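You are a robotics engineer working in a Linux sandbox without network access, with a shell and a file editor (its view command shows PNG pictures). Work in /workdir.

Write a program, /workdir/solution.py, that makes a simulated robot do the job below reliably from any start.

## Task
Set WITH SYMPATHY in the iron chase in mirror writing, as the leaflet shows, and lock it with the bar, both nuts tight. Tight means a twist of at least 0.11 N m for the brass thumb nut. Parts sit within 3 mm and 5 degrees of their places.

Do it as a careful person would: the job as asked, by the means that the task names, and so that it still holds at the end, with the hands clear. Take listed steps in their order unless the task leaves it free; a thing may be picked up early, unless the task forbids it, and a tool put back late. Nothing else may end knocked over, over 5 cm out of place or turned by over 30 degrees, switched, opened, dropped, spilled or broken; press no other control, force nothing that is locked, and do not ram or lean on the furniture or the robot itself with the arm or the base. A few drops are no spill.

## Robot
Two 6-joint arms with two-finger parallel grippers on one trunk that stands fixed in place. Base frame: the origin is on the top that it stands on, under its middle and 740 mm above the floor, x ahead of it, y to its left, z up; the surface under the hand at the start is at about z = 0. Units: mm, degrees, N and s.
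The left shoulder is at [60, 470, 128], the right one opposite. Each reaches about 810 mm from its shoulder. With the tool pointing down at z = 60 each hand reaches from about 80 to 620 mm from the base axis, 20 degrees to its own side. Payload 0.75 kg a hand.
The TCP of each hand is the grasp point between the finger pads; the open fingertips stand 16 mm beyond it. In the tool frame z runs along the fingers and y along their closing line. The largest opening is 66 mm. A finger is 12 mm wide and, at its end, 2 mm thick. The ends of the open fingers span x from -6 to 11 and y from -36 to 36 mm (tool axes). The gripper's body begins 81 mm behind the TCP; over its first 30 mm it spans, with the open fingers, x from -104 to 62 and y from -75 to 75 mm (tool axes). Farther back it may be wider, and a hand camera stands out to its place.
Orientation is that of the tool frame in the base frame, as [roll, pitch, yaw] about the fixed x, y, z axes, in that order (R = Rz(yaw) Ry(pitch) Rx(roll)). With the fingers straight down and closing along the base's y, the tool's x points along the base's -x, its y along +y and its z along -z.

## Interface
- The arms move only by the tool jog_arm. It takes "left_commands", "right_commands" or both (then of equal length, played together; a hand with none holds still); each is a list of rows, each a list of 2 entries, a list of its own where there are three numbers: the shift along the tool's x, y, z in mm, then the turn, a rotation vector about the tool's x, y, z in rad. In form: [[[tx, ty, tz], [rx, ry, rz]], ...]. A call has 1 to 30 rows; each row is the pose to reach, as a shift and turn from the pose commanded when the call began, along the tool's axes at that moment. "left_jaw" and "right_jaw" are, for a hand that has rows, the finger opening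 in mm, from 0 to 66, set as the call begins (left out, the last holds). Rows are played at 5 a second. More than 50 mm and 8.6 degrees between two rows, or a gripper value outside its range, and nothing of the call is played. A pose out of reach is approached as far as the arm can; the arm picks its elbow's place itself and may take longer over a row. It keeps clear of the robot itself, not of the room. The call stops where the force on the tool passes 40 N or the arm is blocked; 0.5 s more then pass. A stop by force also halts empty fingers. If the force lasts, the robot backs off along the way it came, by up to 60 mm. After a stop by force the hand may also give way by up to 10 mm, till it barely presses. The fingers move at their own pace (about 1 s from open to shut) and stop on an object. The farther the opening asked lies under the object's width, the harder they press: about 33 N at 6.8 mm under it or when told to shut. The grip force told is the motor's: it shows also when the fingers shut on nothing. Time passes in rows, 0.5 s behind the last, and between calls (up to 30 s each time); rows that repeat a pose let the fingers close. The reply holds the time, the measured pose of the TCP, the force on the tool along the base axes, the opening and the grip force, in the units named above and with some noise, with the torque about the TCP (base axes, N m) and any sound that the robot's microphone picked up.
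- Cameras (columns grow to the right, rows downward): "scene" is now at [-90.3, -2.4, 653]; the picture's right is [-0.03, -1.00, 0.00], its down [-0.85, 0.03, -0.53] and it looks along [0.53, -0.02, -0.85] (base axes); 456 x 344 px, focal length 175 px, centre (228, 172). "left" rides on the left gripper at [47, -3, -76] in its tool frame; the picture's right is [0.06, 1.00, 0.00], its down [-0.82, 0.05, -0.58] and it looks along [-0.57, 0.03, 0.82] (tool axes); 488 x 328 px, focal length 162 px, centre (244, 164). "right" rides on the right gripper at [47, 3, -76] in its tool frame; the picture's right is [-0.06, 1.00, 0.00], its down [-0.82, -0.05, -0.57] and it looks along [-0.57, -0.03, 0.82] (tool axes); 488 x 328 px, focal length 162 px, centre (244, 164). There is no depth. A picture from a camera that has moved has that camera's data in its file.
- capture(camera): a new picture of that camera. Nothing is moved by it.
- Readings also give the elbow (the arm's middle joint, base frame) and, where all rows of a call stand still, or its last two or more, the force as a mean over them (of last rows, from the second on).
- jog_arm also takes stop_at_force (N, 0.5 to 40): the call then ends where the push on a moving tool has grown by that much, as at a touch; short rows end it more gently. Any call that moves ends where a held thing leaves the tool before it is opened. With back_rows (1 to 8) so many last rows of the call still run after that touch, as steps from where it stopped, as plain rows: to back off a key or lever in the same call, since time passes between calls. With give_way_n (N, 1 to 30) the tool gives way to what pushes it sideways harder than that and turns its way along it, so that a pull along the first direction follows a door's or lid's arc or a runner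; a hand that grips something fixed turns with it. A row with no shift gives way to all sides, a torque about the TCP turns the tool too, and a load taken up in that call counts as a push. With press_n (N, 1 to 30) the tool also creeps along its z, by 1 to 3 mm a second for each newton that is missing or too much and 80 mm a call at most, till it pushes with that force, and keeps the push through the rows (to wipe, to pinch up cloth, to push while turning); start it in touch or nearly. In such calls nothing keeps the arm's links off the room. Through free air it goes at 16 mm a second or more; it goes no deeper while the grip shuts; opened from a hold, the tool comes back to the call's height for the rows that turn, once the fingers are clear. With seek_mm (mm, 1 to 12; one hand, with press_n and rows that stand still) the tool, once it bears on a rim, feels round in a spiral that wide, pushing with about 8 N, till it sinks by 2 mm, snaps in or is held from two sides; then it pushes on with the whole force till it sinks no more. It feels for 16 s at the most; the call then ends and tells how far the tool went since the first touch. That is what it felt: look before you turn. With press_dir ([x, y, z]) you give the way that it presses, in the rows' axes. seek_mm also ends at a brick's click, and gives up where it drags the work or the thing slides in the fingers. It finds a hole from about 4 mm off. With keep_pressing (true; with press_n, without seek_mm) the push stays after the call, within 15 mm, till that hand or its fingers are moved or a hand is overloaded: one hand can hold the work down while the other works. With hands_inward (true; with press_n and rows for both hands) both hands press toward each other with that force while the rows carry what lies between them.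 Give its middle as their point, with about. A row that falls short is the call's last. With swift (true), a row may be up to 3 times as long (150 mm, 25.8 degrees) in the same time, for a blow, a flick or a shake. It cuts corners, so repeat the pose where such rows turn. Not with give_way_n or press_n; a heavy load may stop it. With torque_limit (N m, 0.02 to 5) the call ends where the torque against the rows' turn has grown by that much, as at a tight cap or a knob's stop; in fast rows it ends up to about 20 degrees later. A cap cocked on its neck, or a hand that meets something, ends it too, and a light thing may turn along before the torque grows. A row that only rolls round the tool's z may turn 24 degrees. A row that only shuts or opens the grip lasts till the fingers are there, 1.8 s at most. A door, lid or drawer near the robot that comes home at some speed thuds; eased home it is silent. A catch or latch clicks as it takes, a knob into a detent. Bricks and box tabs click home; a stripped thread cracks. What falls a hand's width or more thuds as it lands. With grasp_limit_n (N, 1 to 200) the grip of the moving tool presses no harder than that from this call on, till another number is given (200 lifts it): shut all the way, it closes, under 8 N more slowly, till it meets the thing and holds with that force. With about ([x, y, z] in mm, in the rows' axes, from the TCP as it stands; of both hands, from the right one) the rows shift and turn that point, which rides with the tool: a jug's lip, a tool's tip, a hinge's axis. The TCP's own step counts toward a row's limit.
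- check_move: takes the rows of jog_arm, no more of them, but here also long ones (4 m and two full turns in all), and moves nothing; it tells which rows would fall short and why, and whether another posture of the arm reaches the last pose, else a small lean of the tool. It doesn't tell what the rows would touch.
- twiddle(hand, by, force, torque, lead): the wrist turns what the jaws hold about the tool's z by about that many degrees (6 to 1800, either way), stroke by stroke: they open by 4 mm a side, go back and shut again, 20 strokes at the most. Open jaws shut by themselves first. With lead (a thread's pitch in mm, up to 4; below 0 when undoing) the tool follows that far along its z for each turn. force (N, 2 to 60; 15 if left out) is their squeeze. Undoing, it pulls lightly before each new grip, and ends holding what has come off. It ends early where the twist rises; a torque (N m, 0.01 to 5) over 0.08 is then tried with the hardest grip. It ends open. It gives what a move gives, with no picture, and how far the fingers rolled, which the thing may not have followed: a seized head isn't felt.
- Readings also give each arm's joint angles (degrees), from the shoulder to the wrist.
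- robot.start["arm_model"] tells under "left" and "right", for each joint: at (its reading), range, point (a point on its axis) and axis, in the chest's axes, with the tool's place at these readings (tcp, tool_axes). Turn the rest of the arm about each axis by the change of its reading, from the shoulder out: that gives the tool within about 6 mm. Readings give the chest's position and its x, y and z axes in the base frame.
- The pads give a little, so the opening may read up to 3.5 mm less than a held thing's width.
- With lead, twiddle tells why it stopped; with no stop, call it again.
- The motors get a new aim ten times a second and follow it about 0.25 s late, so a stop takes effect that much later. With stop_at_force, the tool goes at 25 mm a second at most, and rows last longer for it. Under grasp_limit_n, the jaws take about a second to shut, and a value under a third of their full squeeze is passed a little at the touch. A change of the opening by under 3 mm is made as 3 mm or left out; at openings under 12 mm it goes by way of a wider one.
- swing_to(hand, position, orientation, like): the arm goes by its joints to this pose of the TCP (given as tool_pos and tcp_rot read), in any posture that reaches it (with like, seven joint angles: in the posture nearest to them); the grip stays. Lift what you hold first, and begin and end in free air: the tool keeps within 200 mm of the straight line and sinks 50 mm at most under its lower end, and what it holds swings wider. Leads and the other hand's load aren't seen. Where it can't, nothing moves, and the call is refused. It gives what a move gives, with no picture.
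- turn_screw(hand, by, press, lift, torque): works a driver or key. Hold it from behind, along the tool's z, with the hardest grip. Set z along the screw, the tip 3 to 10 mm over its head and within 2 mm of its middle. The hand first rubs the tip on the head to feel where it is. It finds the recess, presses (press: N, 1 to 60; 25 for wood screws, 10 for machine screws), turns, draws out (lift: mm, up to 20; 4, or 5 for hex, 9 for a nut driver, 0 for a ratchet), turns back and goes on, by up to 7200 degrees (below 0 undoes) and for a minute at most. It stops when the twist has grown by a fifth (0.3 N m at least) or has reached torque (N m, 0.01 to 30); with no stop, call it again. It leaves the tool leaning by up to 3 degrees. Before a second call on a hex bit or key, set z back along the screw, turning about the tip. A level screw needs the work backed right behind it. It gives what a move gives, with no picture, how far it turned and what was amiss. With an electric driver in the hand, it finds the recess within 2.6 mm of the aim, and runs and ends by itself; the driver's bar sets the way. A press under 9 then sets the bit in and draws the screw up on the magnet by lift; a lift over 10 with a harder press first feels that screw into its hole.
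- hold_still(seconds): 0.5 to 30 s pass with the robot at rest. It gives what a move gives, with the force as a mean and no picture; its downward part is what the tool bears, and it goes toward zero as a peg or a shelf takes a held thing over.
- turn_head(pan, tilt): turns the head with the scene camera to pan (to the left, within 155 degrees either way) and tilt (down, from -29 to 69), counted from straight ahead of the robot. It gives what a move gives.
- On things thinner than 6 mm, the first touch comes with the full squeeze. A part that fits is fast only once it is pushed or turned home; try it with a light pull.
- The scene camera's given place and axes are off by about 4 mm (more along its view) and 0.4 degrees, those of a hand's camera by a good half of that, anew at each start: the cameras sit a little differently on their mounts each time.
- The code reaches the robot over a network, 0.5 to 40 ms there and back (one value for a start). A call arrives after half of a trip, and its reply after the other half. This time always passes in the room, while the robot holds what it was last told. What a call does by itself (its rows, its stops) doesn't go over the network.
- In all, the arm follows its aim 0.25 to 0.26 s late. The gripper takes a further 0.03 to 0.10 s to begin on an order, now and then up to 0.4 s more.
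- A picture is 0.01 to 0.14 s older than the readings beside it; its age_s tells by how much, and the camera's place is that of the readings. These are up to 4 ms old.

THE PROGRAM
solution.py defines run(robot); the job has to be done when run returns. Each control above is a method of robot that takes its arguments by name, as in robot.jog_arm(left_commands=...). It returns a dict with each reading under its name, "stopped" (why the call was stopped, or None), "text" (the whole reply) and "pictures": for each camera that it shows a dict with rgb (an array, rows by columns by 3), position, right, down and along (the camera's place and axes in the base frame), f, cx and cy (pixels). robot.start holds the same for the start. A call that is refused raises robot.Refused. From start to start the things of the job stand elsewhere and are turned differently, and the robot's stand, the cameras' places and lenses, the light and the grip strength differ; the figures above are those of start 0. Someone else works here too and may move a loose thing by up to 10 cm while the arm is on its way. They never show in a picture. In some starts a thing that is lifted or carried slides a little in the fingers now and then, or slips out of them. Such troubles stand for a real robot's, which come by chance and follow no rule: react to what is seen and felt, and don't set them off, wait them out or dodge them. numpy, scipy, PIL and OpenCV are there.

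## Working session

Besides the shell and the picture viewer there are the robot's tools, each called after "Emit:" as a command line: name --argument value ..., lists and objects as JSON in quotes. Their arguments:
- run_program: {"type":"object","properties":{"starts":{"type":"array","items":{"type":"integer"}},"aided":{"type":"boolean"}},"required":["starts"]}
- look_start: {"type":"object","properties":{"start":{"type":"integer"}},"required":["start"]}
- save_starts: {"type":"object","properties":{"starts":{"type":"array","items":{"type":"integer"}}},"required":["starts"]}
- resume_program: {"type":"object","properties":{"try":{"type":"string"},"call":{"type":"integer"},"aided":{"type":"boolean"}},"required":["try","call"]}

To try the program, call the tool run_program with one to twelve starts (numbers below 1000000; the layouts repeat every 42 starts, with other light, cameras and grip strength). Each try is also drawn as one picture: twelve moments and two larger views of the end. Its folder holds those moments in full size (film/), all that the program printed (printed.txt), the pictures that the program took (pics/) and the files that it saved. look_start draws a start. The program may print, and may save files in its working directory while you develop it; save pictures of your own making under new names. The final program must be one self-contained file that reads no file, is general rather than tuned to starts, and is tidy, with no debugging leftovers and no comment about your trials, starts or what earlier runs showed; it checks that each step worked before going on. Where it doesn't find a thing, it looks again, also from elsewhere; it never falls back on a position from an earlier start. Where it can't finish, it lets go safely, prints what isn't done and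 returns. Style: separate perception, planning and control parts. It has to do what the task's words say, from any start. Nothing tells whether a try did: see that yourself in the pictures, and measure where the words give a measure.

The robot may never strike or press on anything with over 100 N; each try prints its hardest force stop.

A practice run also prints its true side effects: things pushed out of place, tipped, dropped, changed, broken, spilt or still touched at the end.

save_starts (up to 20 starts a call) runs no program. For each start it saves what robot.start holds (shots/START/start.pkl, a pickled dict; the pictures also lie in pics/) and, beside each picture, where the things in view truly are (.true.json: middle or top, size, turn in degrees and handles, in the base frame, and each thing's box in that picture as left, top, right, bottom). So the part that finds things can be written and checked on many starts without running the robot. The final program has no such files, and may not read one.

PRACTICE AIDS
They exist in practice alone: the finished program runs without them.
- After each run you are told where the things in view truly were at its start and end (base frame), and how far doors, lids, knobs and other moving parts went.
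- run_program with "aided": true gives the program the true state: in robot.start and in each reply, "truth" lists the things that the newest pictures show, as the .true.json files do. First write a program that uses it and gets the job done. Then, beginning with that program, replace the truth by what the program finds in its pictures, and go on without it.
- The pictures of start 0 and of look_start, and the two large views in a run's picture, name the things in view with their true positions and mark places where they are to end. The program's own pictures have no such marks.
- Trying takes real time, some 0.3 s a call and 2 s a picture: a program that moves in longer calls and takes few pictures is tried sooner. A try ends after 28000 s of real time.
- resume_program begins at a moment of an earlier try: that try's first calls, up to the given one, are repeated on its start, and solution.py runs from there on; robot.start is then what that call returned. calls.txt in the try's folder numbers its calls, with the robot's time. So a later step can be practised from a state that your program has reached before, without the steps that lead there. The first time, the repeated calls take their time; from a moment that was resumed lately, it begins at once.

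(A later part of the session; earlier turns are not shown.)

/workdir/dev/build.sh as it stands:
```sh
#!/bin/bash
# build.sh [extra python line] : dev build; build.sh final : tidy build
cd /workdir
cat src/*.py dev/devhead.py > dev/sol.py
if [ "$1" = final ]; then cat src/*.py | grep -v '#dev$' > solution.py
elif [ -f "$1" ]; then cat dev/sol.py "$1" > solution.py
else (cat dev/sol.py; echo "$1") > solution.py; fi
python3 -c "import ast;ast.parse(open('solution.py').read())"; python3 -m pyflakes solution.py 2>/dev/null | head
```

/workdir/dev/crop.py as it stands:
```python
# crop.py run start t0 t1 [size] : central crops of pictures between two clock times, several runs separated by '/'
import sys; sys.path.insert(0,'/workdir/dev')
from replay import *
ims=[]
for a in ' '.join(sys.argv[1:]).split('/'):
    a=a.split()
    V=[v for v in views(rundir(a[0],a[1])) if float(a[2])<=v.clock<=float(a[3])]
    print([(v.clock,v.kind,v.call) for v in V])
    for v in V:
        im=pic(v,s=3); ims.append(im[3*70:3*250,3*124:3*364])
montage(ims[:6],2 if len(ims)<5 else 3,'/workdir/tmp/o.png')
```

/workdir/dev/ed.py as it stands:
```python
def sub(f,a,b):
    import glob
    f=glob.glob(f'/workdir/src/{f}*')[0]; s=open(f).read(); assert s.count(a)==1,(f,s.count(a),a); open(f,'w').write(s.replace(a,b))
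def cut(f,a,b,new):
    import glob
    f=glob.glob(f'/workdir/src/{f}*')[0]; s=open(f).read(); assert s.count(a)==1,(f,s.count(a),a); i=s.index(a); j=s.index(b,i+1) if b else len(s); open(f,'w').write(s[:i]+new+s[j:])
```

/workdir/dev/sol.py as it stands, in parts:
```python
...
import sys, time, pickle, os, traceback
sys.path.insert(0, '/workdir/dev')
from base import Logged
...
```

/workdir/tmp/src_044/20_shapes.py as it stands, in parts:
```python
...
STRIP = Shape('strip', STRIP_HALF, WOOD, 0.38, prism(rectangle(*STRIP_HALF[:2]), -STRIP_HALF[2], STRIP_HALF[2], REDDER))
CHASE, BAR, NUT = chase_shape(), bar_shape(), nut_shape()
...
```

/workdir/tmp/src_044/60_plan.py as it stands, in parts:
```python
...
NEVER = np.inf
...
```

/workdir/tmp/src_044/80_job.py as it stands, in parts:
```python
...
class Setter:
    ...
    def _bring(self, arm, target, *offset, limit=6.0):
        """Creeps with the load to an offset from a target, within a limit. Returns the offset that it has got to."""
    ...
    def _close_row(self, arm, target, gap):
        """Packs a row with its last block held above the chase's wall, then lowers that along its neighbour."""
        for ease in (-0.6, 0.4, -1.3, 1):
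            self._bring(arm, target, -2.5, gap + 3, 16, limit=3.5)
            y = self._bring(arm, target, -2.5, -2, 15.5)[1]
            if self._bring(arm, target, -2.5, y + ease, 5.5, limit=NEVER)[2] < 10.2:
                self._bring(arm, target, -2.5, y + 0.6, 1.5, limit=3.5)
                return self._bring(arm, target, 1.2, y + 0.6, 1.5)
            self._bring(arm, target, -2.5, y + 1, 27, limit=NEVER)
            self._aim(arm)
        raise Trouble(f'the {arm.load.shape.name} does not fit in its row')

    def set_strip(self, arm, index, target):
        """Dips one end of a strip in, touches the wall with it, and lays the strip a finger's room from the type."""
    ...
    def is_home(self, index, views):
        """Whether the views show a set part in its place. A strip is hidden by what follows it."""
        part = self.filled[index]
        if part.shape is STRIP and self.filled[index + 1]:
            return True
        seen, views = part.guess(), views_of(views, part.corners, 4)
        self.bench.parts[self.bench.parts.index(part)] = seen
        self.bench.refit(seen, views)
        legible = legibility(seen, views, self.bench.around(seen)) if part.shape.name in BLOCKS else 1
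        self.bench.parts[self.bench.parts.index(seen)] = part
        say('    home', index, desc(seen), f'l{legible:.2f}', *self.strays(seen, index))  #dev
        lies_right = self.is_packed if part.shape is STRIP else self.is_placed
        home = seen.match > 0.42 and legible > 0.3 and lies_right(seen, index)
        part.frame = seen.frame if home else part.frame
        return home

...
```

View /workdir/tmp/o.png

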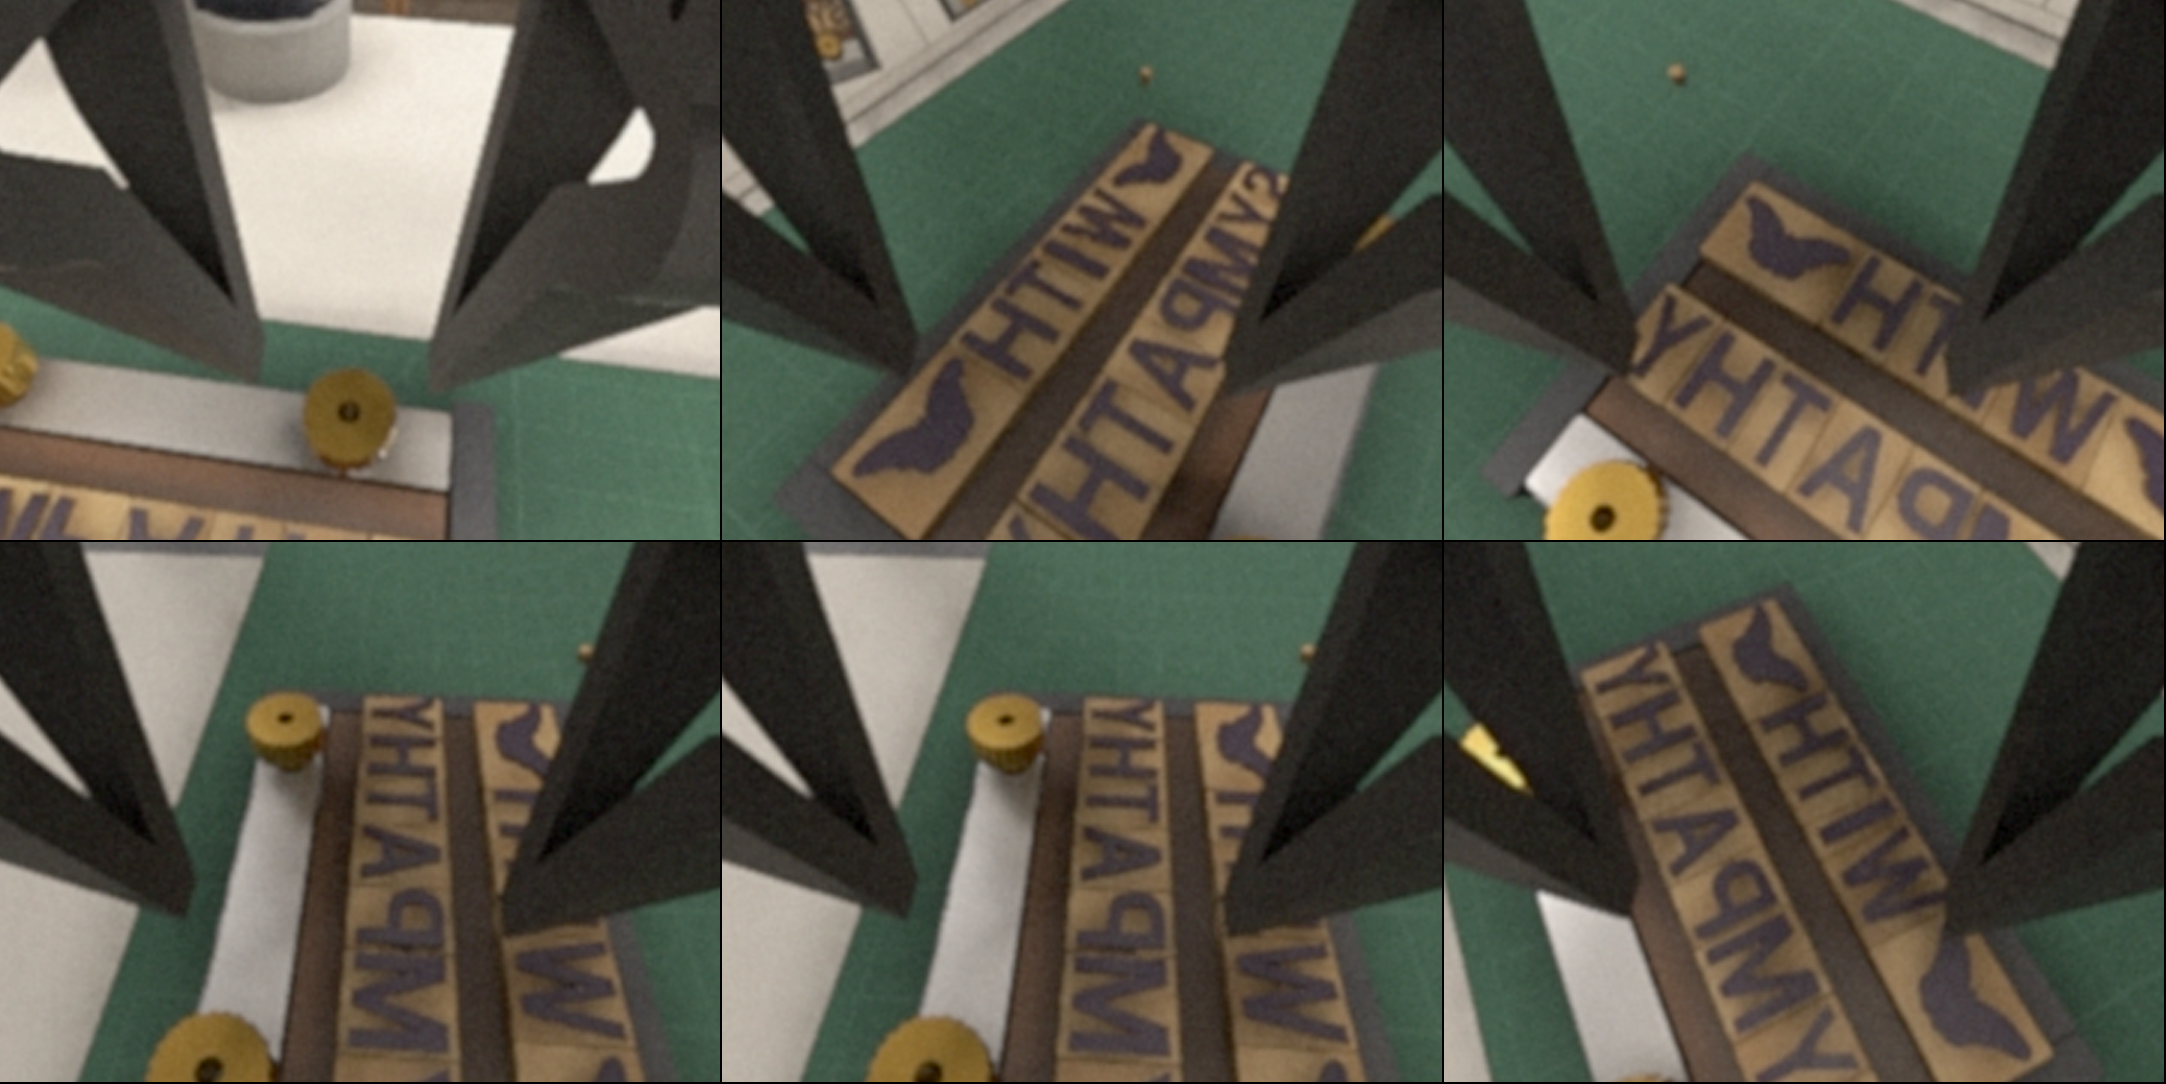

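```bash
cd /workdir && grep "turn " runs/044_start2021/dev.txt | awk '{print $2,$4}' | awk '$2>0.1' | tr '\n' ';'; echo; grep -n "def refit" -A32 src/40_parts.py; grep -h "home 16" runs/03[4-7]*/dev.txt runs/044*/dev.txt | awk '{print $5}' | sort | uniq -c
```

```text
2170 0.16;2173 0.20;2175 0.21;2177 0.22;2179 0.28;2174 0.12;2177 0.12;2179 0.22;2181 0.26;
329:    def refit(self, part, views):
330-        """Fits a part that may have slid a little: from its pose, and from places round that if need be."""
331-        starts = [part.frame] + [shift(*spot) @ part.frame for radius in (2.5, 5.5) for spot in circle(radius, 6)]
332-        tries = [self.fit(part.guess(), views, (5, 3, 2, 1.5), part)]
333-        if tries[0].match < 0.65 or not tries[0].flat:
334-            tries += [self.fit(Part(part.shape, start), views, but=part) for start in starts]
335-        best = max(tries, key=lambda found: found.gain + 0.15 * abs(found.gain) * found.flat)
336-        part.frame, part.flat, part.views, part.match, part.gain = best.frame, best.flat, views, best.match, best.gain
337-        part.sure = best.sure or part.sure and best.match > 0.55
338-        return part
339-
340-    def prop_up(self, strip, views):
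341-        """Takes a strip in the chase to have one end on a side wall, if that fits the views better than lying flat."""
342-        local, solids = inverse(self.chase.frame) @ strip.frame, self.around(strip)
343-        level = pose(rz(heading(local)), (local[0, 3], 0, CHASE_FLOOR + STRIP_HALF[2]))
344-        rise, fits = (CHASE_HALF[2] - CHASE_FLOOR) / 2, []
345-        for y, x in lattice((0, -3, 3, -7, 7), (0, -2, 2)):
346-            start = nudged(level, np.array([x, y, rise * (y != 0), np.sign(y) * rise / CHASE_SIDE, 0, 0]))
347-            fits.append(fit_edges(Part(STRIP, self.chase.frame @ start), views, solids, (3, 2, 1.5), FLAT))
348-        best = max(fits, key=lambda found: found.gain)
349-        say('    prop', f'{max(f.gain for f in fits[:3]):.0f} {max(f.gain for f in fits[3:]):.0f}')  #dev
350-        if fits.index(best) > 2:
351-            strip.frame, strip.flat = best.frame, False
352-
353-    def track(self, part, view):
354-        """Fits a part to a new view, starting from where it was. Returns how far off that was, None if it's gone."""
355-        spread = FLAT if part.flat else (2.5, 2.5, 1.2, 0.05, 0.05, 0.1)
356-        found = fit_edges(part.guess(), [view], self.around(part), (4, 2.5, 1.5), spread)
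357-        self.last = found  #dev
358-        if found.match < np.clip(0.6 * part.match, 0.38, 0.5):
359-            return None
360-        moved = np.linalg.norm(found.corners - part.corners, axis=1).max()
361-        part.frame, part.views = found.frame, part.views[-7:] * int(moved < 2.5) + [view]
     45 t0
      1 t3
      1 t6
      2 t8
      2 t9
```

```bash
cd /workdir && cat > tmp/e.py <<'E'
import sys; sys.path.insert(0,'/workdir/dev')
from ed import *
sub('80','''A strip is hidden by what follows it."""
        part = self.filled[index]
        if part.shape is STRIP and self.filled[index + 1]:''','''A strip or the bar is held there by what follows it."""
        part = self.filled[index]
        if part.shape in (STRIP, BAR) and self.filled[index + 1]:''')
E
python3 tmp/e.py; dev/build.sh; grep "^move\|TROUBLE\|^mend\|^HOME" runs/044_start2061/dev.txt | cut -c1-150 | head -70 | grep -v "^HOME"; echo; awk '/^move 5 /{f=1} /^HOME 5/{print; exit} f' runs/037_start219/dev.txt | grep "^move\|bring\|TROUBLE\|held" | cut -c1-150 | head -50
```

```text
move 0 butterfly(-191.8,-182.8,11.5) y97 t0 m0.78 g220 v7F left cost 3.0 open 58 tilt 20 roll 0 [ -46.  -175.    22.5]
move 0 butterfly(-44.9,-174.1,22.5) y150 t0 m0.88 g44 v1F left cost 0.3 open 44 tilt 0 roll 0 direct
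move 1 W(-29.8,289.3,22.5) y-154 t0 m0.75 g156 v6F left cost 0.1 open 44 tilt 0 roll 0 direct
move 2 I(110.8,-114.6,22.5) y176 t0 m0.74 g114 v7F left cost 0.2 open 44 tilt 0 roll 0 direct
move 3 T(37.1,172.0,22.5) y56 t0 m0.70 g122 v7F left cost 0.1 open 44 tilt 0 roll 0 direct
TROUBLE the T was not where it had been seen
move 3 T(-21.1,140.1,22.5) y63 t0 m0.81 g88 v4F left cost 0.0 open 44 tilt 0 roll 0 direct
move 4 H(-93.9,-392.7,22.5) y116 t0 m0.75 g197 v7F left cost 5.8 open 44 tilt 20 roll 0 direct
move 5 butterfly(-173.0,346.2,11.5) y138 t0 m0.78 g199 v7F left cost 3.4 open 58 tilt 20 roll 0 [-46.  300.   22.5]
move 5 butterfly(-45.5,299.4,22.5) y60 t0 m0.85 g41 v1F left cost 0.1 open 44 tilt 0 roll 0 direct
move 6 strip(42.8,378.0,17.4) y78 t0 m0.79 g213 v7F left cost 0.1 open 28 tilt 0 roll 0 direct
move 7 S(-129.9,169.9,22.5) y103 t0 m0.74 g174 v7F left cost 3.3 open 44 tilt 20 roll 0 direct
move 8 Y(-174.0,-253.7,11.5) y-4 t0 m0.78 g148 v7F left cost 2.5 open 44 tilt 10 roll 0 direct
move 9 M(94.1,210.2,22.5) y146 t0 m0.71 g121 v4F left cost 0.1 open 44 tilt 0 roll 0 direct
move 10 P(-175.8,-347.9,11.5) y-6 t0 m0.69 g140 v6F right cost 3.1 open 44 tilt 20 roll 0 [ -46.  -200.    22.5]
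move 10 P(-46.0,-199.2,22.5) y-60 t0 m0.67 g111 v4F left cost 0.4 open 44 tilt 0 roll 0 direct
move 10 P(-47.8,-12.3,31.5) y-90 t17 m0.79 g35 v1 left cost 3.0 open 44 tilt 6 roll 0 [ -46.  -200.    22.5]
mend []
move 10 P(-44.8,-199.9,22.5) y30 t0 m0.68 g26 v1F left cost 0.4 open 44 tilt 0 roll 0 direct
move 10 P(-48.0,-11.8,31.4) y-90 t15 m0.75 g32 v1 left cost 3.2 open 44 tilt 7 roll 0 [ -46.  -200.    22.5]
mend []
mend []
move 10 P(-45.9,-200.0,22.5) y29 t0 m0.71 g28 v1F left cost 0.4 open 44 tilt 0 roll 0 direct
move 10 P(-48.2,-12.0,31.0) y-90 t14 m0.74 g31 v1 left cost 3.3 open 44 tilt 5 roll 0 [ -46.  -175.    22.5]
mend []
move 10 P(-45.5,-174.1,22.5) y31 t0 m0.76 g33 v1F left cost 0.3 open 44 tilt 0 roll 0 direct
move 10 P(-48.0,-12.1,31.2) y-90 t15 m0.74 g31 v1 left cost 3.3 open 44 tilt 15 roll 0 [-69.  175.   22.5]
mend []
move 10 P(-67.0,174.0,22.5) y-31 t0 m0.64 g23 v1F left cost 0.2 open 44 tilt 0 roll 0 direct
mend []
move 10 P(-48.0,-12.0,31.7) y-90 t15 m0.79 g36 v1 left cost 0.7 open 44 tilt 6 roll 0 direct
move 11 A(-103.8,384.4,22.5) y1 t0 m0.75 g156 v7F left cost 0.2 open 44 tilt 0 roll 0 direct
move 12 T(81.9,-274.6,22.5) y52 t0 m0.78 g141 v7F right cost 2.3 open 44 tilt 10 roll 0 [ -23.  -225.    22.5]
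move 12 T(-21.1,-223.8,22.5) y90 t0 m0.92 g44 v1F left cost 0.4 open 44 tilt 0 roll 0 direct
move 13 H(-150.8,243.7,18.3) y121 t28 m0.67 g123 v7 left cost 8.7 open 36 tilt 38 roll 0 [-73.18 172.58  26.9 ]
move 13 H(-68.5,173.9,22.5) y120 t0 m0.79 g38 v1F left cost 0.2 open 44 tilt 0 roll 0 direct
move 14 Y(-14.0,-372.7,22.5) y-128 t0 m0.83 g151 v6F right cost 2.2 open 35 tilt 10 roll 0 [ -23.  -225.    22.5]
move 14 Y(-22.4,-225.4,22.5) y180 t0 m0.91 g38 v1F left cost 0.5 open 44 tilt 0 roll 0 direct
move 15 strip(37.1,-398.8,17.4) y173 t0 m0.87 g194 v7F right cost 2.1 open 28 tilt 10 roll 0 [ -23.  -225.    17.4]
move 15 strip(-22.7,-225.7,17.4) y-180 t0 m0.91 g29 v1F left cost 0.5 open 28 tilt 0 roll 0 direct
mend []
move 16 bar(72.0,0.3,18.5) y0 t0 m0.78 g229 v7F left cost 0.1 open 36 tilt 0 roll 0 direct
move 17 nut(9.1,224.2,21.5) y-9 t0 m0.74 g40 v4F left cost 0.2 open 40 tilt 0 roll 0 direct
move 18 nut(105.7,-205.8,21.5) y-0 t0 m0.81 g138 v7F left cost 2.1 open 40 tilt 20 roll 0 [ 92.  -75.   21.5]
move 18 nut(91.5,-74.4,21.5) y-61 t0 m0.83 g24 v1F left cost 0.1 open 40 tilt 0 roll 0 direct

move 5 butterfly(-153.8,373.1,18.5) y156 t17 m0.84 g220 v7 left cost 3.5 open 44 tilt 15 roll 0 direct
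    held m0.70 n82 0 [ 0.57  0.06 -0.51 -0.03  1.41  0.2 ] 28.9
    bring[-2.5  3.4 16. ] t 246.9 [-0.2  0.4 -1.3  0.3 -0.1 -0.2] F [0.5, -0.1, 0.8] o 28.9 32.7
    bring[-2.5 -2.  15.5] t 248.0 [ 2.2  2.  -1.3  0.3  0.  -0.2] F [-3.6, 5.1, 0.3] o 28.9 33.4
    bring[-2.5 -0.5  5.5] t 249.5 [ 2.6  0.5  6.3 -0.2 -0.6 -0.4] F [-3.0, 7.3, 15.2] o 28.9 33.4
    bring[-2.5  1.1 27. ] t 251.8 [ 0.7  0.9 -1.5  0.4  0.1  0.1] F [1.6, -1.3, -3.2] o 28.9 33.5
    held m0.69 n82 0 [ 0.21  0.04 -0.31  0.02  1.15  0.05] 28.9
    bring[-2.5  3.4 16. ] t 253.8 [ 0.9  1.1 -0.8 -0.1 -0.  -0.1] F [1.1, 0.0, 2.3] o 28.9 33.4
    bring[-2.5 -2.  15.5] t 254.9 [ 1.4  2.  -0.7  0.5  0.1 -0. ] F [-3.0, 4.8, 0.4] o 28.9 33.0
    bring[-2.5  0.5  5.5] t 256.3 [ 2.3 -0.4  6.5 -0.1 -0.5 -0.3] F [-2.1, 4.0, 12.2] o 28.9 33.0
    bring[-2.5  1.1 27. ] t 258.6 [ 0.4  1.4 -1.3  0.2 -0.3 -0.2] F [0.8, -0.9, -3.0] o 28.9 32.7
    held m0.71 n82 0 [ 0.    0.03 -0.05  0.03  1.05 -0.01] 28.9
    bring[-2.5  3.4 16. ] t 260.6 [ 0.2  0.8  0.  -0.  -0.   0.1] F [0.6, 0.6, 1.5] o 28.9 33.1
    bring[-2.5 -2.  15.5] t 261.8 [ 1.1  2.2 -0.2  0.4  0.2  0.1] F [-2.9, 4.8, 0.1] o 28.9 33.0
    bring[-2.5 -1.   5.5] t 263.2 [ 2.5  0.8  6.2 -0.4 -0.4 -0.3] F [-3.8, 6.8, 15.0] o 28.9 33.1
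    bring[-2.5  1.3 27. ] t 265.5 [ 1.   0.9 -1.2  0.3 -0.3 -0. ] F [2.4, -1.6, -2.8] o 28.9 33.0
    held m0.71 n82 0 [ 0.1   0.01 -0.11  0.01  0.84  0.04] 28.9
    bring[-2.5  3.4 16. ] t 267.4 [ 0.4  0.9 -1.3  0.1 -0.1  0. ] F [1.1, 0.3, 1.1] o 28.9 32.8
    bring[-2.5 -2.  15.5] t 268.6 [ 1.3  2.4 -1.1  0.6  0.2 -0. ] F [-3.2, 4.6, 0.6] o 28.9 32.8
    bring[-2.5  1.5  5.5] t 270.0 [ 1.9 -0.9  6.4 -0.5 -0.6 -0.3] F [-0.9, 3.0, 13.2] o 28.9 32.8
    bring[-2.5  1.5 27. ] t 272.3 [ 0.2  0.3 -2.1 -0.   0.1 -0.4] F [0.2, -1.1, -3.1] o 28.9 33.6
    held m0.72 n82 0 [ 0.01  0.01 -0.15  0.03  0.64 -0.07] 28.9
    held m0.72 n82 0 [-0.07 -0.02  0.19  0.07 -0.84 -0.19] 28.9
TROUBLE the butterfly does not fit in its row
move 5 butterfly(69.4,249.2,22.5) y-121 t0 m0.89 g46 v1F left cost 0.2 open 44 tilt 0 roll 0 direct
    held m0.79 n97 0 [-0.24  0.14 -0.67  0.09 -0.31 -0.1 ] 28.9
    bring[-2.5  3.2 16. ] t 310.8 [ 0.2  0.3 -1.6 -0.1  0.2  0.2] F [0.3, 0.8, 2.2] o 28.9 32.8
    bring[-2.5 -2.  15.5] t 311.9 [ 2.3  2.1 -1.8  0.2  0.1  0.3] F [-4.0, 6.5, 0.8] o 28.9 32.7
    bring[-2.5 -0.5  5.5] t 313.1 [ 2.1 -0.1  6.5 -0.3 -0.3  0.1] F [-2.6, 3.5, 15.5] o 28.9 32.6
    bring[-2.5  1.1 27. ] t 315.5 [ 1.4 -0.4 -2.5 -0.1 -0.1  0.3] F [-0.1, 0.1, -3.5] o 28.9 33.1
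    held m0.76 n97 0 [-0.02  0.04 -0.44  0.08 -0.65 -0.28] 28.9
    bring[-2.5  3.2 16. ] t 317.1 [ 0.5 -0.5 -1.8 -0.  -0.   0.3] F [3.0, -4.4, -1.2] o 28.9 33.4
    bring[-2.5 -2.  15.5] t 318.4 [ 2.2  2.4 -1.2 -0.   0.1  0.3] F [-3.2, 5.9, -0.4] o 28.9 33.4
    bring[-2.5  0.8  5.5] t 319.8 [ 2.2 -0.4  6.2 -0.6 -0.3  0.4] F [-1.5, 2.9, 13.8] o 28.9 32.4
    bring[-2.5  1.4 27. ] t 322.2 [ 1.   0.4 -2.6 -0.1 -0.   0.1] F [1.2, -0.6, -3.1] o 28.9 33.0
    held m0.80 n96 0 [-0.06  0.04 -0.35  0.1  -0.95 -0.01] 28.9
    bring[-2.5  3.2 16. ] t 323.8 [ 0.5 -0.8 -0.8 -0.1 -0.1 -0.1] F [2.6, -5.0, -1.1] o 28.9 33.4
    bring[-2.5 -2.  15.5] t 324.9 [ 2.3  2.  -0.9  0.   0.1  0.2] F [-2.8, 5.7, 0.1] o 28.9 33.1
    bring[-2.5 -1.3  5.5] t 326.3 [ 3.1  1.1  6.9 -0.3 -0.3  0.4] F [-2.6, 4.3, 15.9] o 28.9 32.5
    bring[-2.5  1.  27. ] t 328.7 [ 0.7  0.6 -2.9  0.1  0.2  0.2] F [0.9, -0.8, -3.1] o 28.9 33.1
    held m0.77 n97 0 [-0.02  0.01 -0.16  0.05 -0.96 -0.04] 28.9
    bring[-2.5  3.2 16. ] t 330.1 [ 0.  -0.4 -2.6 -0.   0.3 -0.2] F [2.6, -6.3, -0.3] o 28.9 33.0
    bring[-2.5 -2.  15.5] t 331.5 [ 2.2  2.3 -0.8  0.3  0.1  0.2] F [-3.4, 5.6, 0.6] o 28.9 32.8
    bring[-2.5  1.4  5.5] t 332.8 [ 2.  -1.1  7.  -0.5 -0.4  0.2] F [0.6, 0.8, 10.2] o 28.9 33.0
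    bring[-2.5  1.4 27. ] t 335.0 [ 1.  -0.8 -0.2 -0.   0.1  0.2] F [0.3, 0.5, -3.1] o 28.9 32.9
    held m0.77 n97 0 [-0.18  0.03 -0.06  0.03 -0.46  0.14] 28.9
    held m0.79 n97 0 [-0.2   0.03  0.08  0.06  0.71  0.06] 28.9
TROUBLE the butterfly does not fit in its row
move 5 butterfly(69.6,250.2,22.5) y150 t0 m0.89 g47 v1F left cost 0.2 open 44 tilt 0 roll 0 direct
    held m0.77 n98 0 [-0.26  0.1  -1.51  0.04 -0.45 -0.12] 28.9
```

```bash
cd /workdir && cat > tmp/q.py <<'E'
import re,glob,numpy as np
R=[]
for f in sorted(glob.glob('runs/03[4-7]*/dev.txt')+glob.glob('runs/044*/dev.txt')):
    L=open(f).read().split('\n'); 
    for i,l in enumerate(L):
        m=re.match(r'\s+bring\[(.*?)\] t \S+ \[(.*?)\]',l)
        if l.startswith('move'): mv=l.split()
        if m:
            g=np.array(m[1].split(),float); e=np.array(m[2].split(),float)
            if g[2]==5.5 and g[0]==-2.5:
                m0=re.match(r'\s+bring\[(.*?)\] t \S+ \[(.*?)\]',L[i-1]); g0=np.array(m0[1].split(),float); e0=np.array(m0[2].split(),float)
                flip=-1 if int(f.split('start')[1].split('/')[0])%42==25 else 1
                R.append((int(mv[1]),g0[0]+flip*e0[0],g0[1]+flip*e0[1],g[0]+flip*e[0],g[1]+flip*e[1],g[2]+e[2],f.split('/')[1]))
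A=np.array([r[:6] for r in R]); ok=A[:,5]<10.2
print(len(A),ok.mean()); 
for lo,hi in ((-9,-3),(-3,-2),(-2,-1.2),(-1.2,-.6),(-.6,3)):
    s=(A[:,3]>=lo)&(A[:,3]<hi); print('x',lo,hi,s.sum(),ok[s].mean().round(2))
for lo,hi in ((-9,-1),(-1,-.5),(-.5,0),(0,.5),(.5,1),(1,1.5),(1.5,9)):
    s=(A[:,4]>=lo)&(A[:,4]<hi)&(A[:,3]<-.8); print('y',lo,hi,s.sum(),ok[s].mean().round(2) if s.any() else '')
for r,o in zip(R,ok):
    if not o and '219' not in r[6]: print(np.round(r[:6],1),r[6])
E
python3 tmp/q.py; grep -n "^move 10 P(-46.0" -A16 runs/044_start2061/dev.txt | cut -c1-170
```

```text
112 0.8303571428571429
x -9 -3 30 1.0
x -3 -2 29 0.97
x -2 -1.2 24 0.96
x -1.2 -0.6 12 0.75
x -0.6 3 17 0.18
y -9 -1 7 1.0
y -1 -0.5 13 1.0
y -0.5 0 18 1.0
y 0 0.5 28 0.93
y 0.5 1 19 1.0
y 1 1.5 2 1.0
y 1.5 9 2 0.5
[ 5.   0.2  0.1  0.2 -0.3 11.8] 035_start152
[ 5.   0.4 -0.3  1.5 -0.9 11.4] 035_start152
[14.  -3.3  0.  -2.8  5.3 18.2] 036_start169
[ 5.   0.8 -1.   1.2 -1.6 11.1] 037_start223
[ 5.   0.7 -1.1  1.3 -0.9 12. ] 037_start223
[ 5.  -0.1 -0.5  0.4 -1.  11.9] 037_start223
[ 5.  -0.3 -0.7  1.2 -0.9 11.9] 037_start223
311:move 10 P(-46.0,-199.2,22.5) y-60 t0 m0.67 g111 v4F left cost 0.4 open 44 tilt 0 roll 0 direct
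312-    pick 0.5721463734928959 P(-46.3,-198.9,22.5) y-60 t0 m0.76 g33 v0?
313-    read True P(-46.1,-199.1,22.5) y-60 t0 m0.68 g137 v5F
314-    at t 440.1 [ 0.7  0.1  0.   0.  -0.2  0. ] F [0.8, -1.0, 1.6] o 43.7 0.1
315-    shut t 442.2 [ 0.8  0.4 -0.2  0.2 -0.2  0. ] F [-0.1, -0.3, 0.6] o 28.8 32.6
316-    held m0.64 n77 0 [-0.71  0.09 -0.96  0.    1.52  0.03] 28.8
317-    chase True 0 23 25 26 m0.81 [-41.88  -0.08] -0.03
318-    bring[-4.   4.   1.5] t 449.4 [ 1.  -0.4  0.8 -0.2 -0.   0. ] F [0.2, -1.7, 1.7] o 28.8 33.0
319-    bring[1.2 3.  1.2] t 450.5 [-0.9  1.3  0.3  0.1  0.2  0.1] F [-2.3, 1.4, -0.1] o 28.8 32.7
320-    bring[ 1.2 -2.2  1.5] t 451.6 [-0.6  2.1 -0.1  0.1  0.2  0.1] F [-3.7, 3.3, 1.1] o 28.8 33.0
321-    bring[1.2 0.7 1.5] t 452.5 [-0.6 -0.6 -0.  -0.   0.3 -0.1] F [1.2, -3.1, -1.7] o 28.8 33.1
322-    chase True 0 24 24 25 m0.78 [-41.84  -0.08] -0.03
323-    rest P(-47.8,-12.3,31.5) y-90 t17 m0.79 g35 v1 [ -0.03  -1.91   2.69 -15.8   -4.96   0.78]
324-move 10 P(-47.8,-12.3,31.5) y-90 t17 m0.79 g35 v1 left cost 3.0 open 44 tilt 6 roll 0 [ -46.  -200.    22.5]
325-    pick 0.8865433520283789 P(-48.2,-12.1,31.5) y-91 t16 m0.71 g25 v0?
326-    at t 462.7 [-0.1 -0.1  0.5 -0.  -0.1 -0.2] F [0.2, 0.2, 1.5] o 43.7 0.0
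327-    shut t 464.7 [-0.8 -0.1  0.2  0.1  0.2 -0.3] F [-0.2, 0.6, -0.3] o 29.1 33.3
```

```bash
cd /workdir && cat > tmp/e.py <<'E'
import sys; sys.path.insert(0,'/workdir/dev')
from ed import *
sub('80','''        """Packs a row with its last block held above the chase's wall, then lowers that along its neighbour."""
        for ease in (-0.6, 0.4, -1.3, 1):
            self._bring(arm, target, -2.5, gap + 3, 16, limit=3.5)
            y = self._bring(arm, target, -2.5, -2, 15.5)[1]
            if self._bring(arm, target, -2.5, y + ease, 5.5, limit=NEVER)[2] < 10.2:
                self._bring(arm, target, -2.5, y + 0.6, 1.5, limit=3.5)
                return self._bring(arm, target, 1.2, y + 0.6, 1.5)
            self._bring(arm, target, -2.5, y + 1, 27, limit=NEVER)
''','''        """Packs a row with its last block held above the chase's wall, then lowers that along its neighbour.

        The push deflects the arm across the row, which is made up for so that the block misses the back wall."""
        for ease in (-0.6, 0.4, -1.3, 1):
            self._bring(arm, target, -3.5, gap + 3, 16, limit=3.5)
            x, y, _ = self._bring(arm, target, -3.5, -2, 15.5)
            x = min(-3.5, -7 - x)
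            if self._bring(arm, target, x, y + ease, 5.5, limit=NEVER)[2] < 10.2:
                self._bring(arm, target, -3.5, y + 0.6, 1.5, limit=4)
                return self._bring(arm, target, 1.2, y + 0.6, 1.5)
            self._bring(arm, target, -3.5, y + 1, 27, limit=NEVER)
''')
E
python3 tmp/e.py; dev/build.sh; python3 dev/crop.py 44 2061 444 462; grep -n "^HOME [789] \|^HOME 10\|rest P\|home [789] " runs/044_start2061/dev.txt | cut -c1-150
```

```text
[(446.1, 'held', 386), (457.0, 'rest', 396), (459.8, 'pick', 398)]
268:HOME 7 S [ 0.18  4.9   0.    0.   -0.   -0.34] t 353.0 cpu 19
282:HOME 8 Y [ 0.24 -0.15  0.   -0.   -0.    0.64] t 376.3 cpu 20
297:HOME 9 M [-0.3  -0.04  0.   -0.   -0.    0.04] t 401.6 cpu 20
305:    rest P(-45.3,-198.4,26.2) y-59 t7 m0.86 g36 v1 [ 0.67  1.65  3.75  5.29 -4.5   0.67]
323:    rest P(-47.8,-12.3,31.5) y-90 t17 m0.79 g35 v1 [ -0.03  -1.91   2.69 -15.8   -4.96   0.78]
330:    rest P(-44.8,-199.9,22.5) y30 t0 m0.68 g26 v1F [ 1.18  0.05  0.    0.    0.   -0.44]
343:    home 7 S(-48.5,-77.5,28.8) y-90 t0 m0.61 g49 v3F? l1.29 [-0.23 -0.21 -0.  ] [-0.13 -0.05  0.  ]
344:    home 8 Y(-48.6,-58.0,28.8) y-90 t0 m0.73 g71 v3F? l1.19 [-0.38 -0.2  -0.  ] [-0.23  0.01  0.  ]
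345:    home 9 M(-49.0,-34.0,28.8) y-90 t0 m0.71 g98 v3F? l1.27 [-0.77 -0.21 -0.  ] [-0.7  -0.13  0.  ]
359:    rest P(-48.0,-11.8,31.4) y-90 t15 m0.75 g32 v1 [  0.07  -0.92   2.58 -14.57  -4.03   0.85]
366:    rest P(-45.9,-200.0,22.5) y29 t0 m0.71 g28 v1F [ 0.07 -0.01  0.    0.    0.   -0.88]
379:    home 7 S(-48.5,-77.6,28.8) y-90 t0 m0.62 g51 v3F? l1.28 [-0.3  -0.29 -0.  ] [-0.23 -0.17  0.  ]
380:    home 8 Y(-48.6,-57.9,28.8) y-90 t0 m0.70 g64 v3F? l1.15 [-0.39 -0.11 -0.  ] [-0.32 -0.02  0.  ]
381:    home 9 M(-49.2,-34.0,28.8) y-90 t0 m0.70 g98 v3F? l1.28 [-1.   -0.24  0.  ] [-0.92 -0.16  0.  ]
395:    home 7 S(-48.6,-77.6,28.8) y-91 t0 m0.64 g53 v3F? l1.29 [-0.11 -0.5  -0.  ] [ 0.07 -0.19  0.  ]
396:    home 8 Y(-48.7,-57.8,28.8) y-90 t0 m0.69 g62 v3F? l1.17 [-0.22 -0.17 -0.  ] [-0.17 -0.09  0.  ]
397:    home 9 M(-49.2,-34.0,28.8) y-90 t0 m0.72 g103 v3F? l1.29 [-0.9  -0.44 -0.  ] [-0.79 -0.32  0.  ]
411:    rest P(-48.2,-12.0,31.0) y-90 t14 m0.74 g31 v1 [ -0.02  -1.29   2.22 -14.07  -2.08   0.09]
418:    rest P(-45.5,-174.1,22.5) y31 t0 m0.76 g33 v1F [0.48 0.91 0.   0.   0.   1.01]
431:    home 7 S(-48.5,-77.6,28.8) y-91 t0 m0.68 g63 v3F? l1.24 [-0.32 -0.39 -0.  ] [-0.05  0.05  0.  ]
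432:    home 8 Y(-48.7,-58.0,28.8) y-90 t0 m0.73 g69 v3F? l1.14 [-0.49 -0.12 -0.  ] [-0.4  0.   0. ]
433:    home 9 M(-49.4,-34.0,28.8) y-90 t0 m0.70 g103 v3F? l1.27 [-1.16 -0.17  0.  ] [-1.07 -0.07  0.  ]
447:    rest P(-48.0,-12.1,31.2) y-90 t15 m0.74 g31 v1 [ -0.02  -1.01   2.4  -14.83  -3.01   0.23]
454:    rest P(-67.0,174.0,22.5) y-31 t0 m0.64 g23 v1F [ 1.98 -1.04  0.   -0.   -0.   -1.07]
467:    home 7 S(-48.5,-77.6,28.8) y-90 t0 m0.63 g54 v3F? l1.31 [-0.31 -0.33 -0.  ] [-0.19 -0.13  0.  ]
468:    home 8 Y(-48.7,-57.9,28.8) y-90 t0 m0.69 g62 v3F? l1.16 [-0.48 -0.08 -0.  ] [-0.41  0.03  0.  ]
469:    home 9 M(-49.3,-34.0,28.8) y-90 t0 m0.71 g100 v3F? l1.29 [-1.14 -0.23  0.  ] [-1.09 -0.18  0.  ]
483:    rest P(-48.0,-12.0,31.7) y-90 t15 m0.79 g36 v1 [ -0.11  -1.09   2.86 -15.    -3.34   0.8 ]
496:    home 7 S(-48.5,-77.6,28.8) y-90 t0 m0.63 g53 v3F? l1.28 [-0.32 -0.25 -0.  ] [-0.25 -0.14  0.  ]
497:    home 8 Y(-48.7,-57.9,28.8) y-90 t0 m0.71 g66 v3F? l1.16 [-0.56 -0.09 -0.  ] [-0.45  0.07  0.  ]
498:    home 9 M(-49.4,-34.0,28.8) y-90 t0 m0.70 g91 v3F? l1.30 [-1.25 -0.26 -0.  ] [-1.14 -0.14  0.  ]
512:    rest P(-48.5,-8.6,28.8) y-90 t0 m0.63 g21 v1F [ 0.02  0.92  0.    0.   -0.    0.1 ]
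513:HOME 10 P [-0.39  1.88  0.    0.   -0.    0.09] t 698.5 cpu 39
642:    home 7 S(-48.2,-77.9,28.8) y-90 t0 m0.62 g52 v3F? l1.31 [-0.32 -0.42 -0.  ] [-0.18 -0.19  0.  ]
643:    home 8 Y(-48.2,-58.1,28.8) y-90 t0 m0.70 g64 v3F? l1.16 [-0.25 -0.   -0.  ] [-0.23  0.03  0.  ]
644:    home 9 M(-48.2,-34.3,28.8) y-90 t0 m0.67 g83 v3F? l1.32 [-0.22 -0.24 -0.  ] [-0.2  -0.22  0.  ]
814:    home 7 S(-48.7,-77.7,28.8) y-91 t0 m0.69 g63 v3F? l1.26 [ 0.01 -0.52 -0.  ] [0.37 0.06 0.  ]
815:    home 8 Y(-48.7,-58.0,28.8) y-90 t0 m0.72 g68 v3F? l1.18 [ 0.13 -0.03 -0.  ] [ 0.14 -0.    0.  ]
816:    home 9 M(-48.6,-34.1,28.8) y-90 t0 m0.66 g83 v3F? l1.31 [ 0.04 -0.3  -0.  ] [ 0.22 -0.1   0.  ]
```

View /workdir/tmp/o.png

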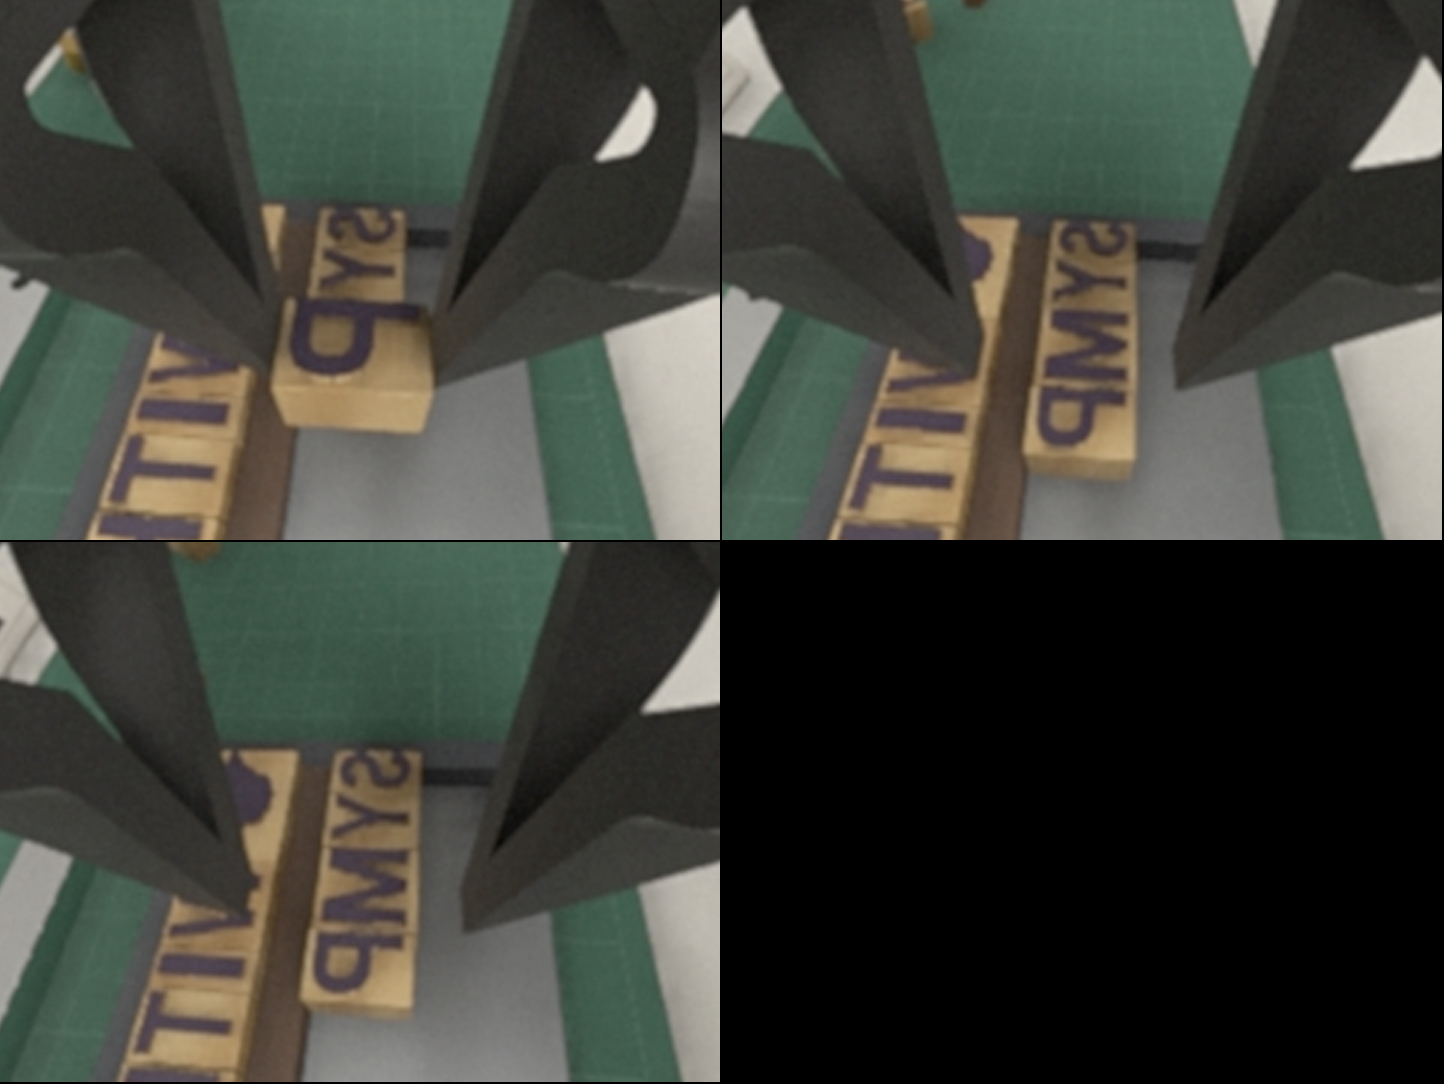

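```bash
cd /workdir && grep -n "home 10 " runs/044_start2061/dev.txt | cut -c1-150; grep -n "    def fit" -A28 src/40_parts.py | head -60; echo; for r in 035 036 037 044; do grep -H "    rest [A-Zb]" runs/${r}*/dev.txt | grep -v "rest bar" | awk '{split($3,a,","); z=a[3]+0; inch=(z>27); f=($8 ~ /F/); n[inch" "f]++; if(inch && !f) print $1,$3,$5,$6,$7} END{for(k in n) print "inchase/flat",k,n[k]}' | sed 's/runs.//;s/.dev.txt://'; done
```

```text
645:    home 10 P(-48.2,-10.6,28.8) y-89 t0 m0.64 g48 v3F? l1.28 [-0.41 -0.24 -0.  ] [-0.08  0.26  0.  ]
817:    home 10 P(-48.6,-11.1,28.8) y-89 t0 m0.62 g50 v3F? l1.31 [-0.07 -0.8  -0.  ] [ 0.25 -0.31  0.  ]
315:    def fit(self, part, views, reaches=(4, 2.5, 1.5), but=None):
316-        """Fits a part to the views: lying flat if it seems to, else freely."""
317-        solids, start = self.around(part, but), part.frame
318-        fit_edges(part, views, solids, reaches, (3, 3, 1.5, 0.04, 0.04, 0.2) if part.flat else (4, 4, 4, 0.2, 0.2, 0.2))
319-        part.frame, part.flat, part.views = settled(part.shape, part.frame), False, views
320-        sunk = part.corners[:, 2].min() < self.level(part.corners, part.shape is not CHASE).min() - 2
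321-        enough = (0.6 if sunk else 0.75 if part.shape is STRIP else 0.85) * part.match
322-        for frame, near in ((part.frame, (2, 1.5)), (start, reaches)):
323-            flat = None if part.flat else self._laid_flat(part.shape, frame)
324-            if flat and fit_edges(flat, views, solids, near, FLAT).match > enough:
325-                part.frame, part.match, part.gain, part.flat = flat.frame, flat.match, flat.gain, True
326-        part.sure = part.match > 0.55 and (part.sure or part.shape.name not in BLOCKS)
327-        return part
328-
329-    def refit(self, part, views):
330-        """Fits a part that may have slid a little: from its pose, and from places round that if need be."""
331-        starts = [part.frame] + [shift(*spot) @ part.frame for radius in (2.5, 5.5) for spot in circle(radius, 6)]
332-        tries = [self.fit(part.guess(), views, (5, 3, 2, 1.5), part)]
333-        if tries[0].match < 0.65 or not tries[0].flat:
334-            tries += [self.fit(Part(part.shape, start), views, but=part) for start in starts]
335-        best = max(tries, key=lambda found: found.gain + 0.15 * abs(found.gain) * found.flat)
336-        part.frame, part.flat, part.views, part.match, part.gain = best.frame, best.flat, views, best.match, best.gain
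337-        part.sure = best.sure or part.sure and best.match > 0.55
338-        return part
339-
340-    def prop_up(self, strip, views):
341-        """Takes a strip in the chase to have one end on a side wall, if that fits the views better than lying flat."""
342-        local, solids = inverse(self.chase.frame) @ strip.frame, self.around(strip)
343-        level = pose(rz(heading(local)), (local[0, 3], 0, CHASE_FLOOR + STRIP_HALF[2]))

035_start149 S(-49.0,-76.8,30.3) t5 m0.86 g39
035_start154 I(-4.9,-3.5,28.6) t3 m0.87 g27
inchase/flat 1 0 2
inchase/flat 1 1 154
inchase/flat 0 0 3
inchase/flat 0 1 43
036_start175 I(-4.7,-3.1,28.2) t5 m0.92 g29
inchase/flat 1 0 1
inchase/flat 1 1 168
inchase/flat 0 0 9
inchase/flat 0 1 70
037_start199 P(-48.5,-12.2,31.1) t14 m0.73 g31
037_start200 S(-49.2,-77.1,30.3) t4 m0.84 g37
037_start219 P(-24.3,-251.6,27.3) t5 m0.81 g34
037_start224 P(-48.5,-8.5,30.1) t4 m0.76 g29
inchase/flat 1 0 4
inchase/flat 1 1 172
inchase/flat 0 0 3
inchase/flat 0 1 48
044_start2021 S(-48.7,-76.4,29.3) t4 m0.83 g36
044_start2022 P(-48.5,-10.3,31.3) t3 m0.75 g28
044_start2027 Y(-49.9,-58.1,30.0) t4 m0.87 g35
044_start2028 I(-6.3,-2.8,29.1) t5 m0.91 g29
044_start2031 butterfly(-21.9,199.4,28.0) t90 m0.85 g21
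044_start2061 P(-47.8,-12.3,31.5) t17 m0.79 g35
044_start2061 P(-48.0,-11.8,31.4) t15 m0.75 g32
044_start2061 P(-48.2,-12.0,31.0) t14 m0.74 g31
044_start2061 P(-48.0,-12.1,31.2) t15 m0.74 g31
044_start2061 P(-48.0,-12.0,31.7) t15 m0.79 g36
inchase/flat 1 0 10
inchase/flat 1 1 165
inchase/flat 0 0 5
inchase/flat 0 1 56
```

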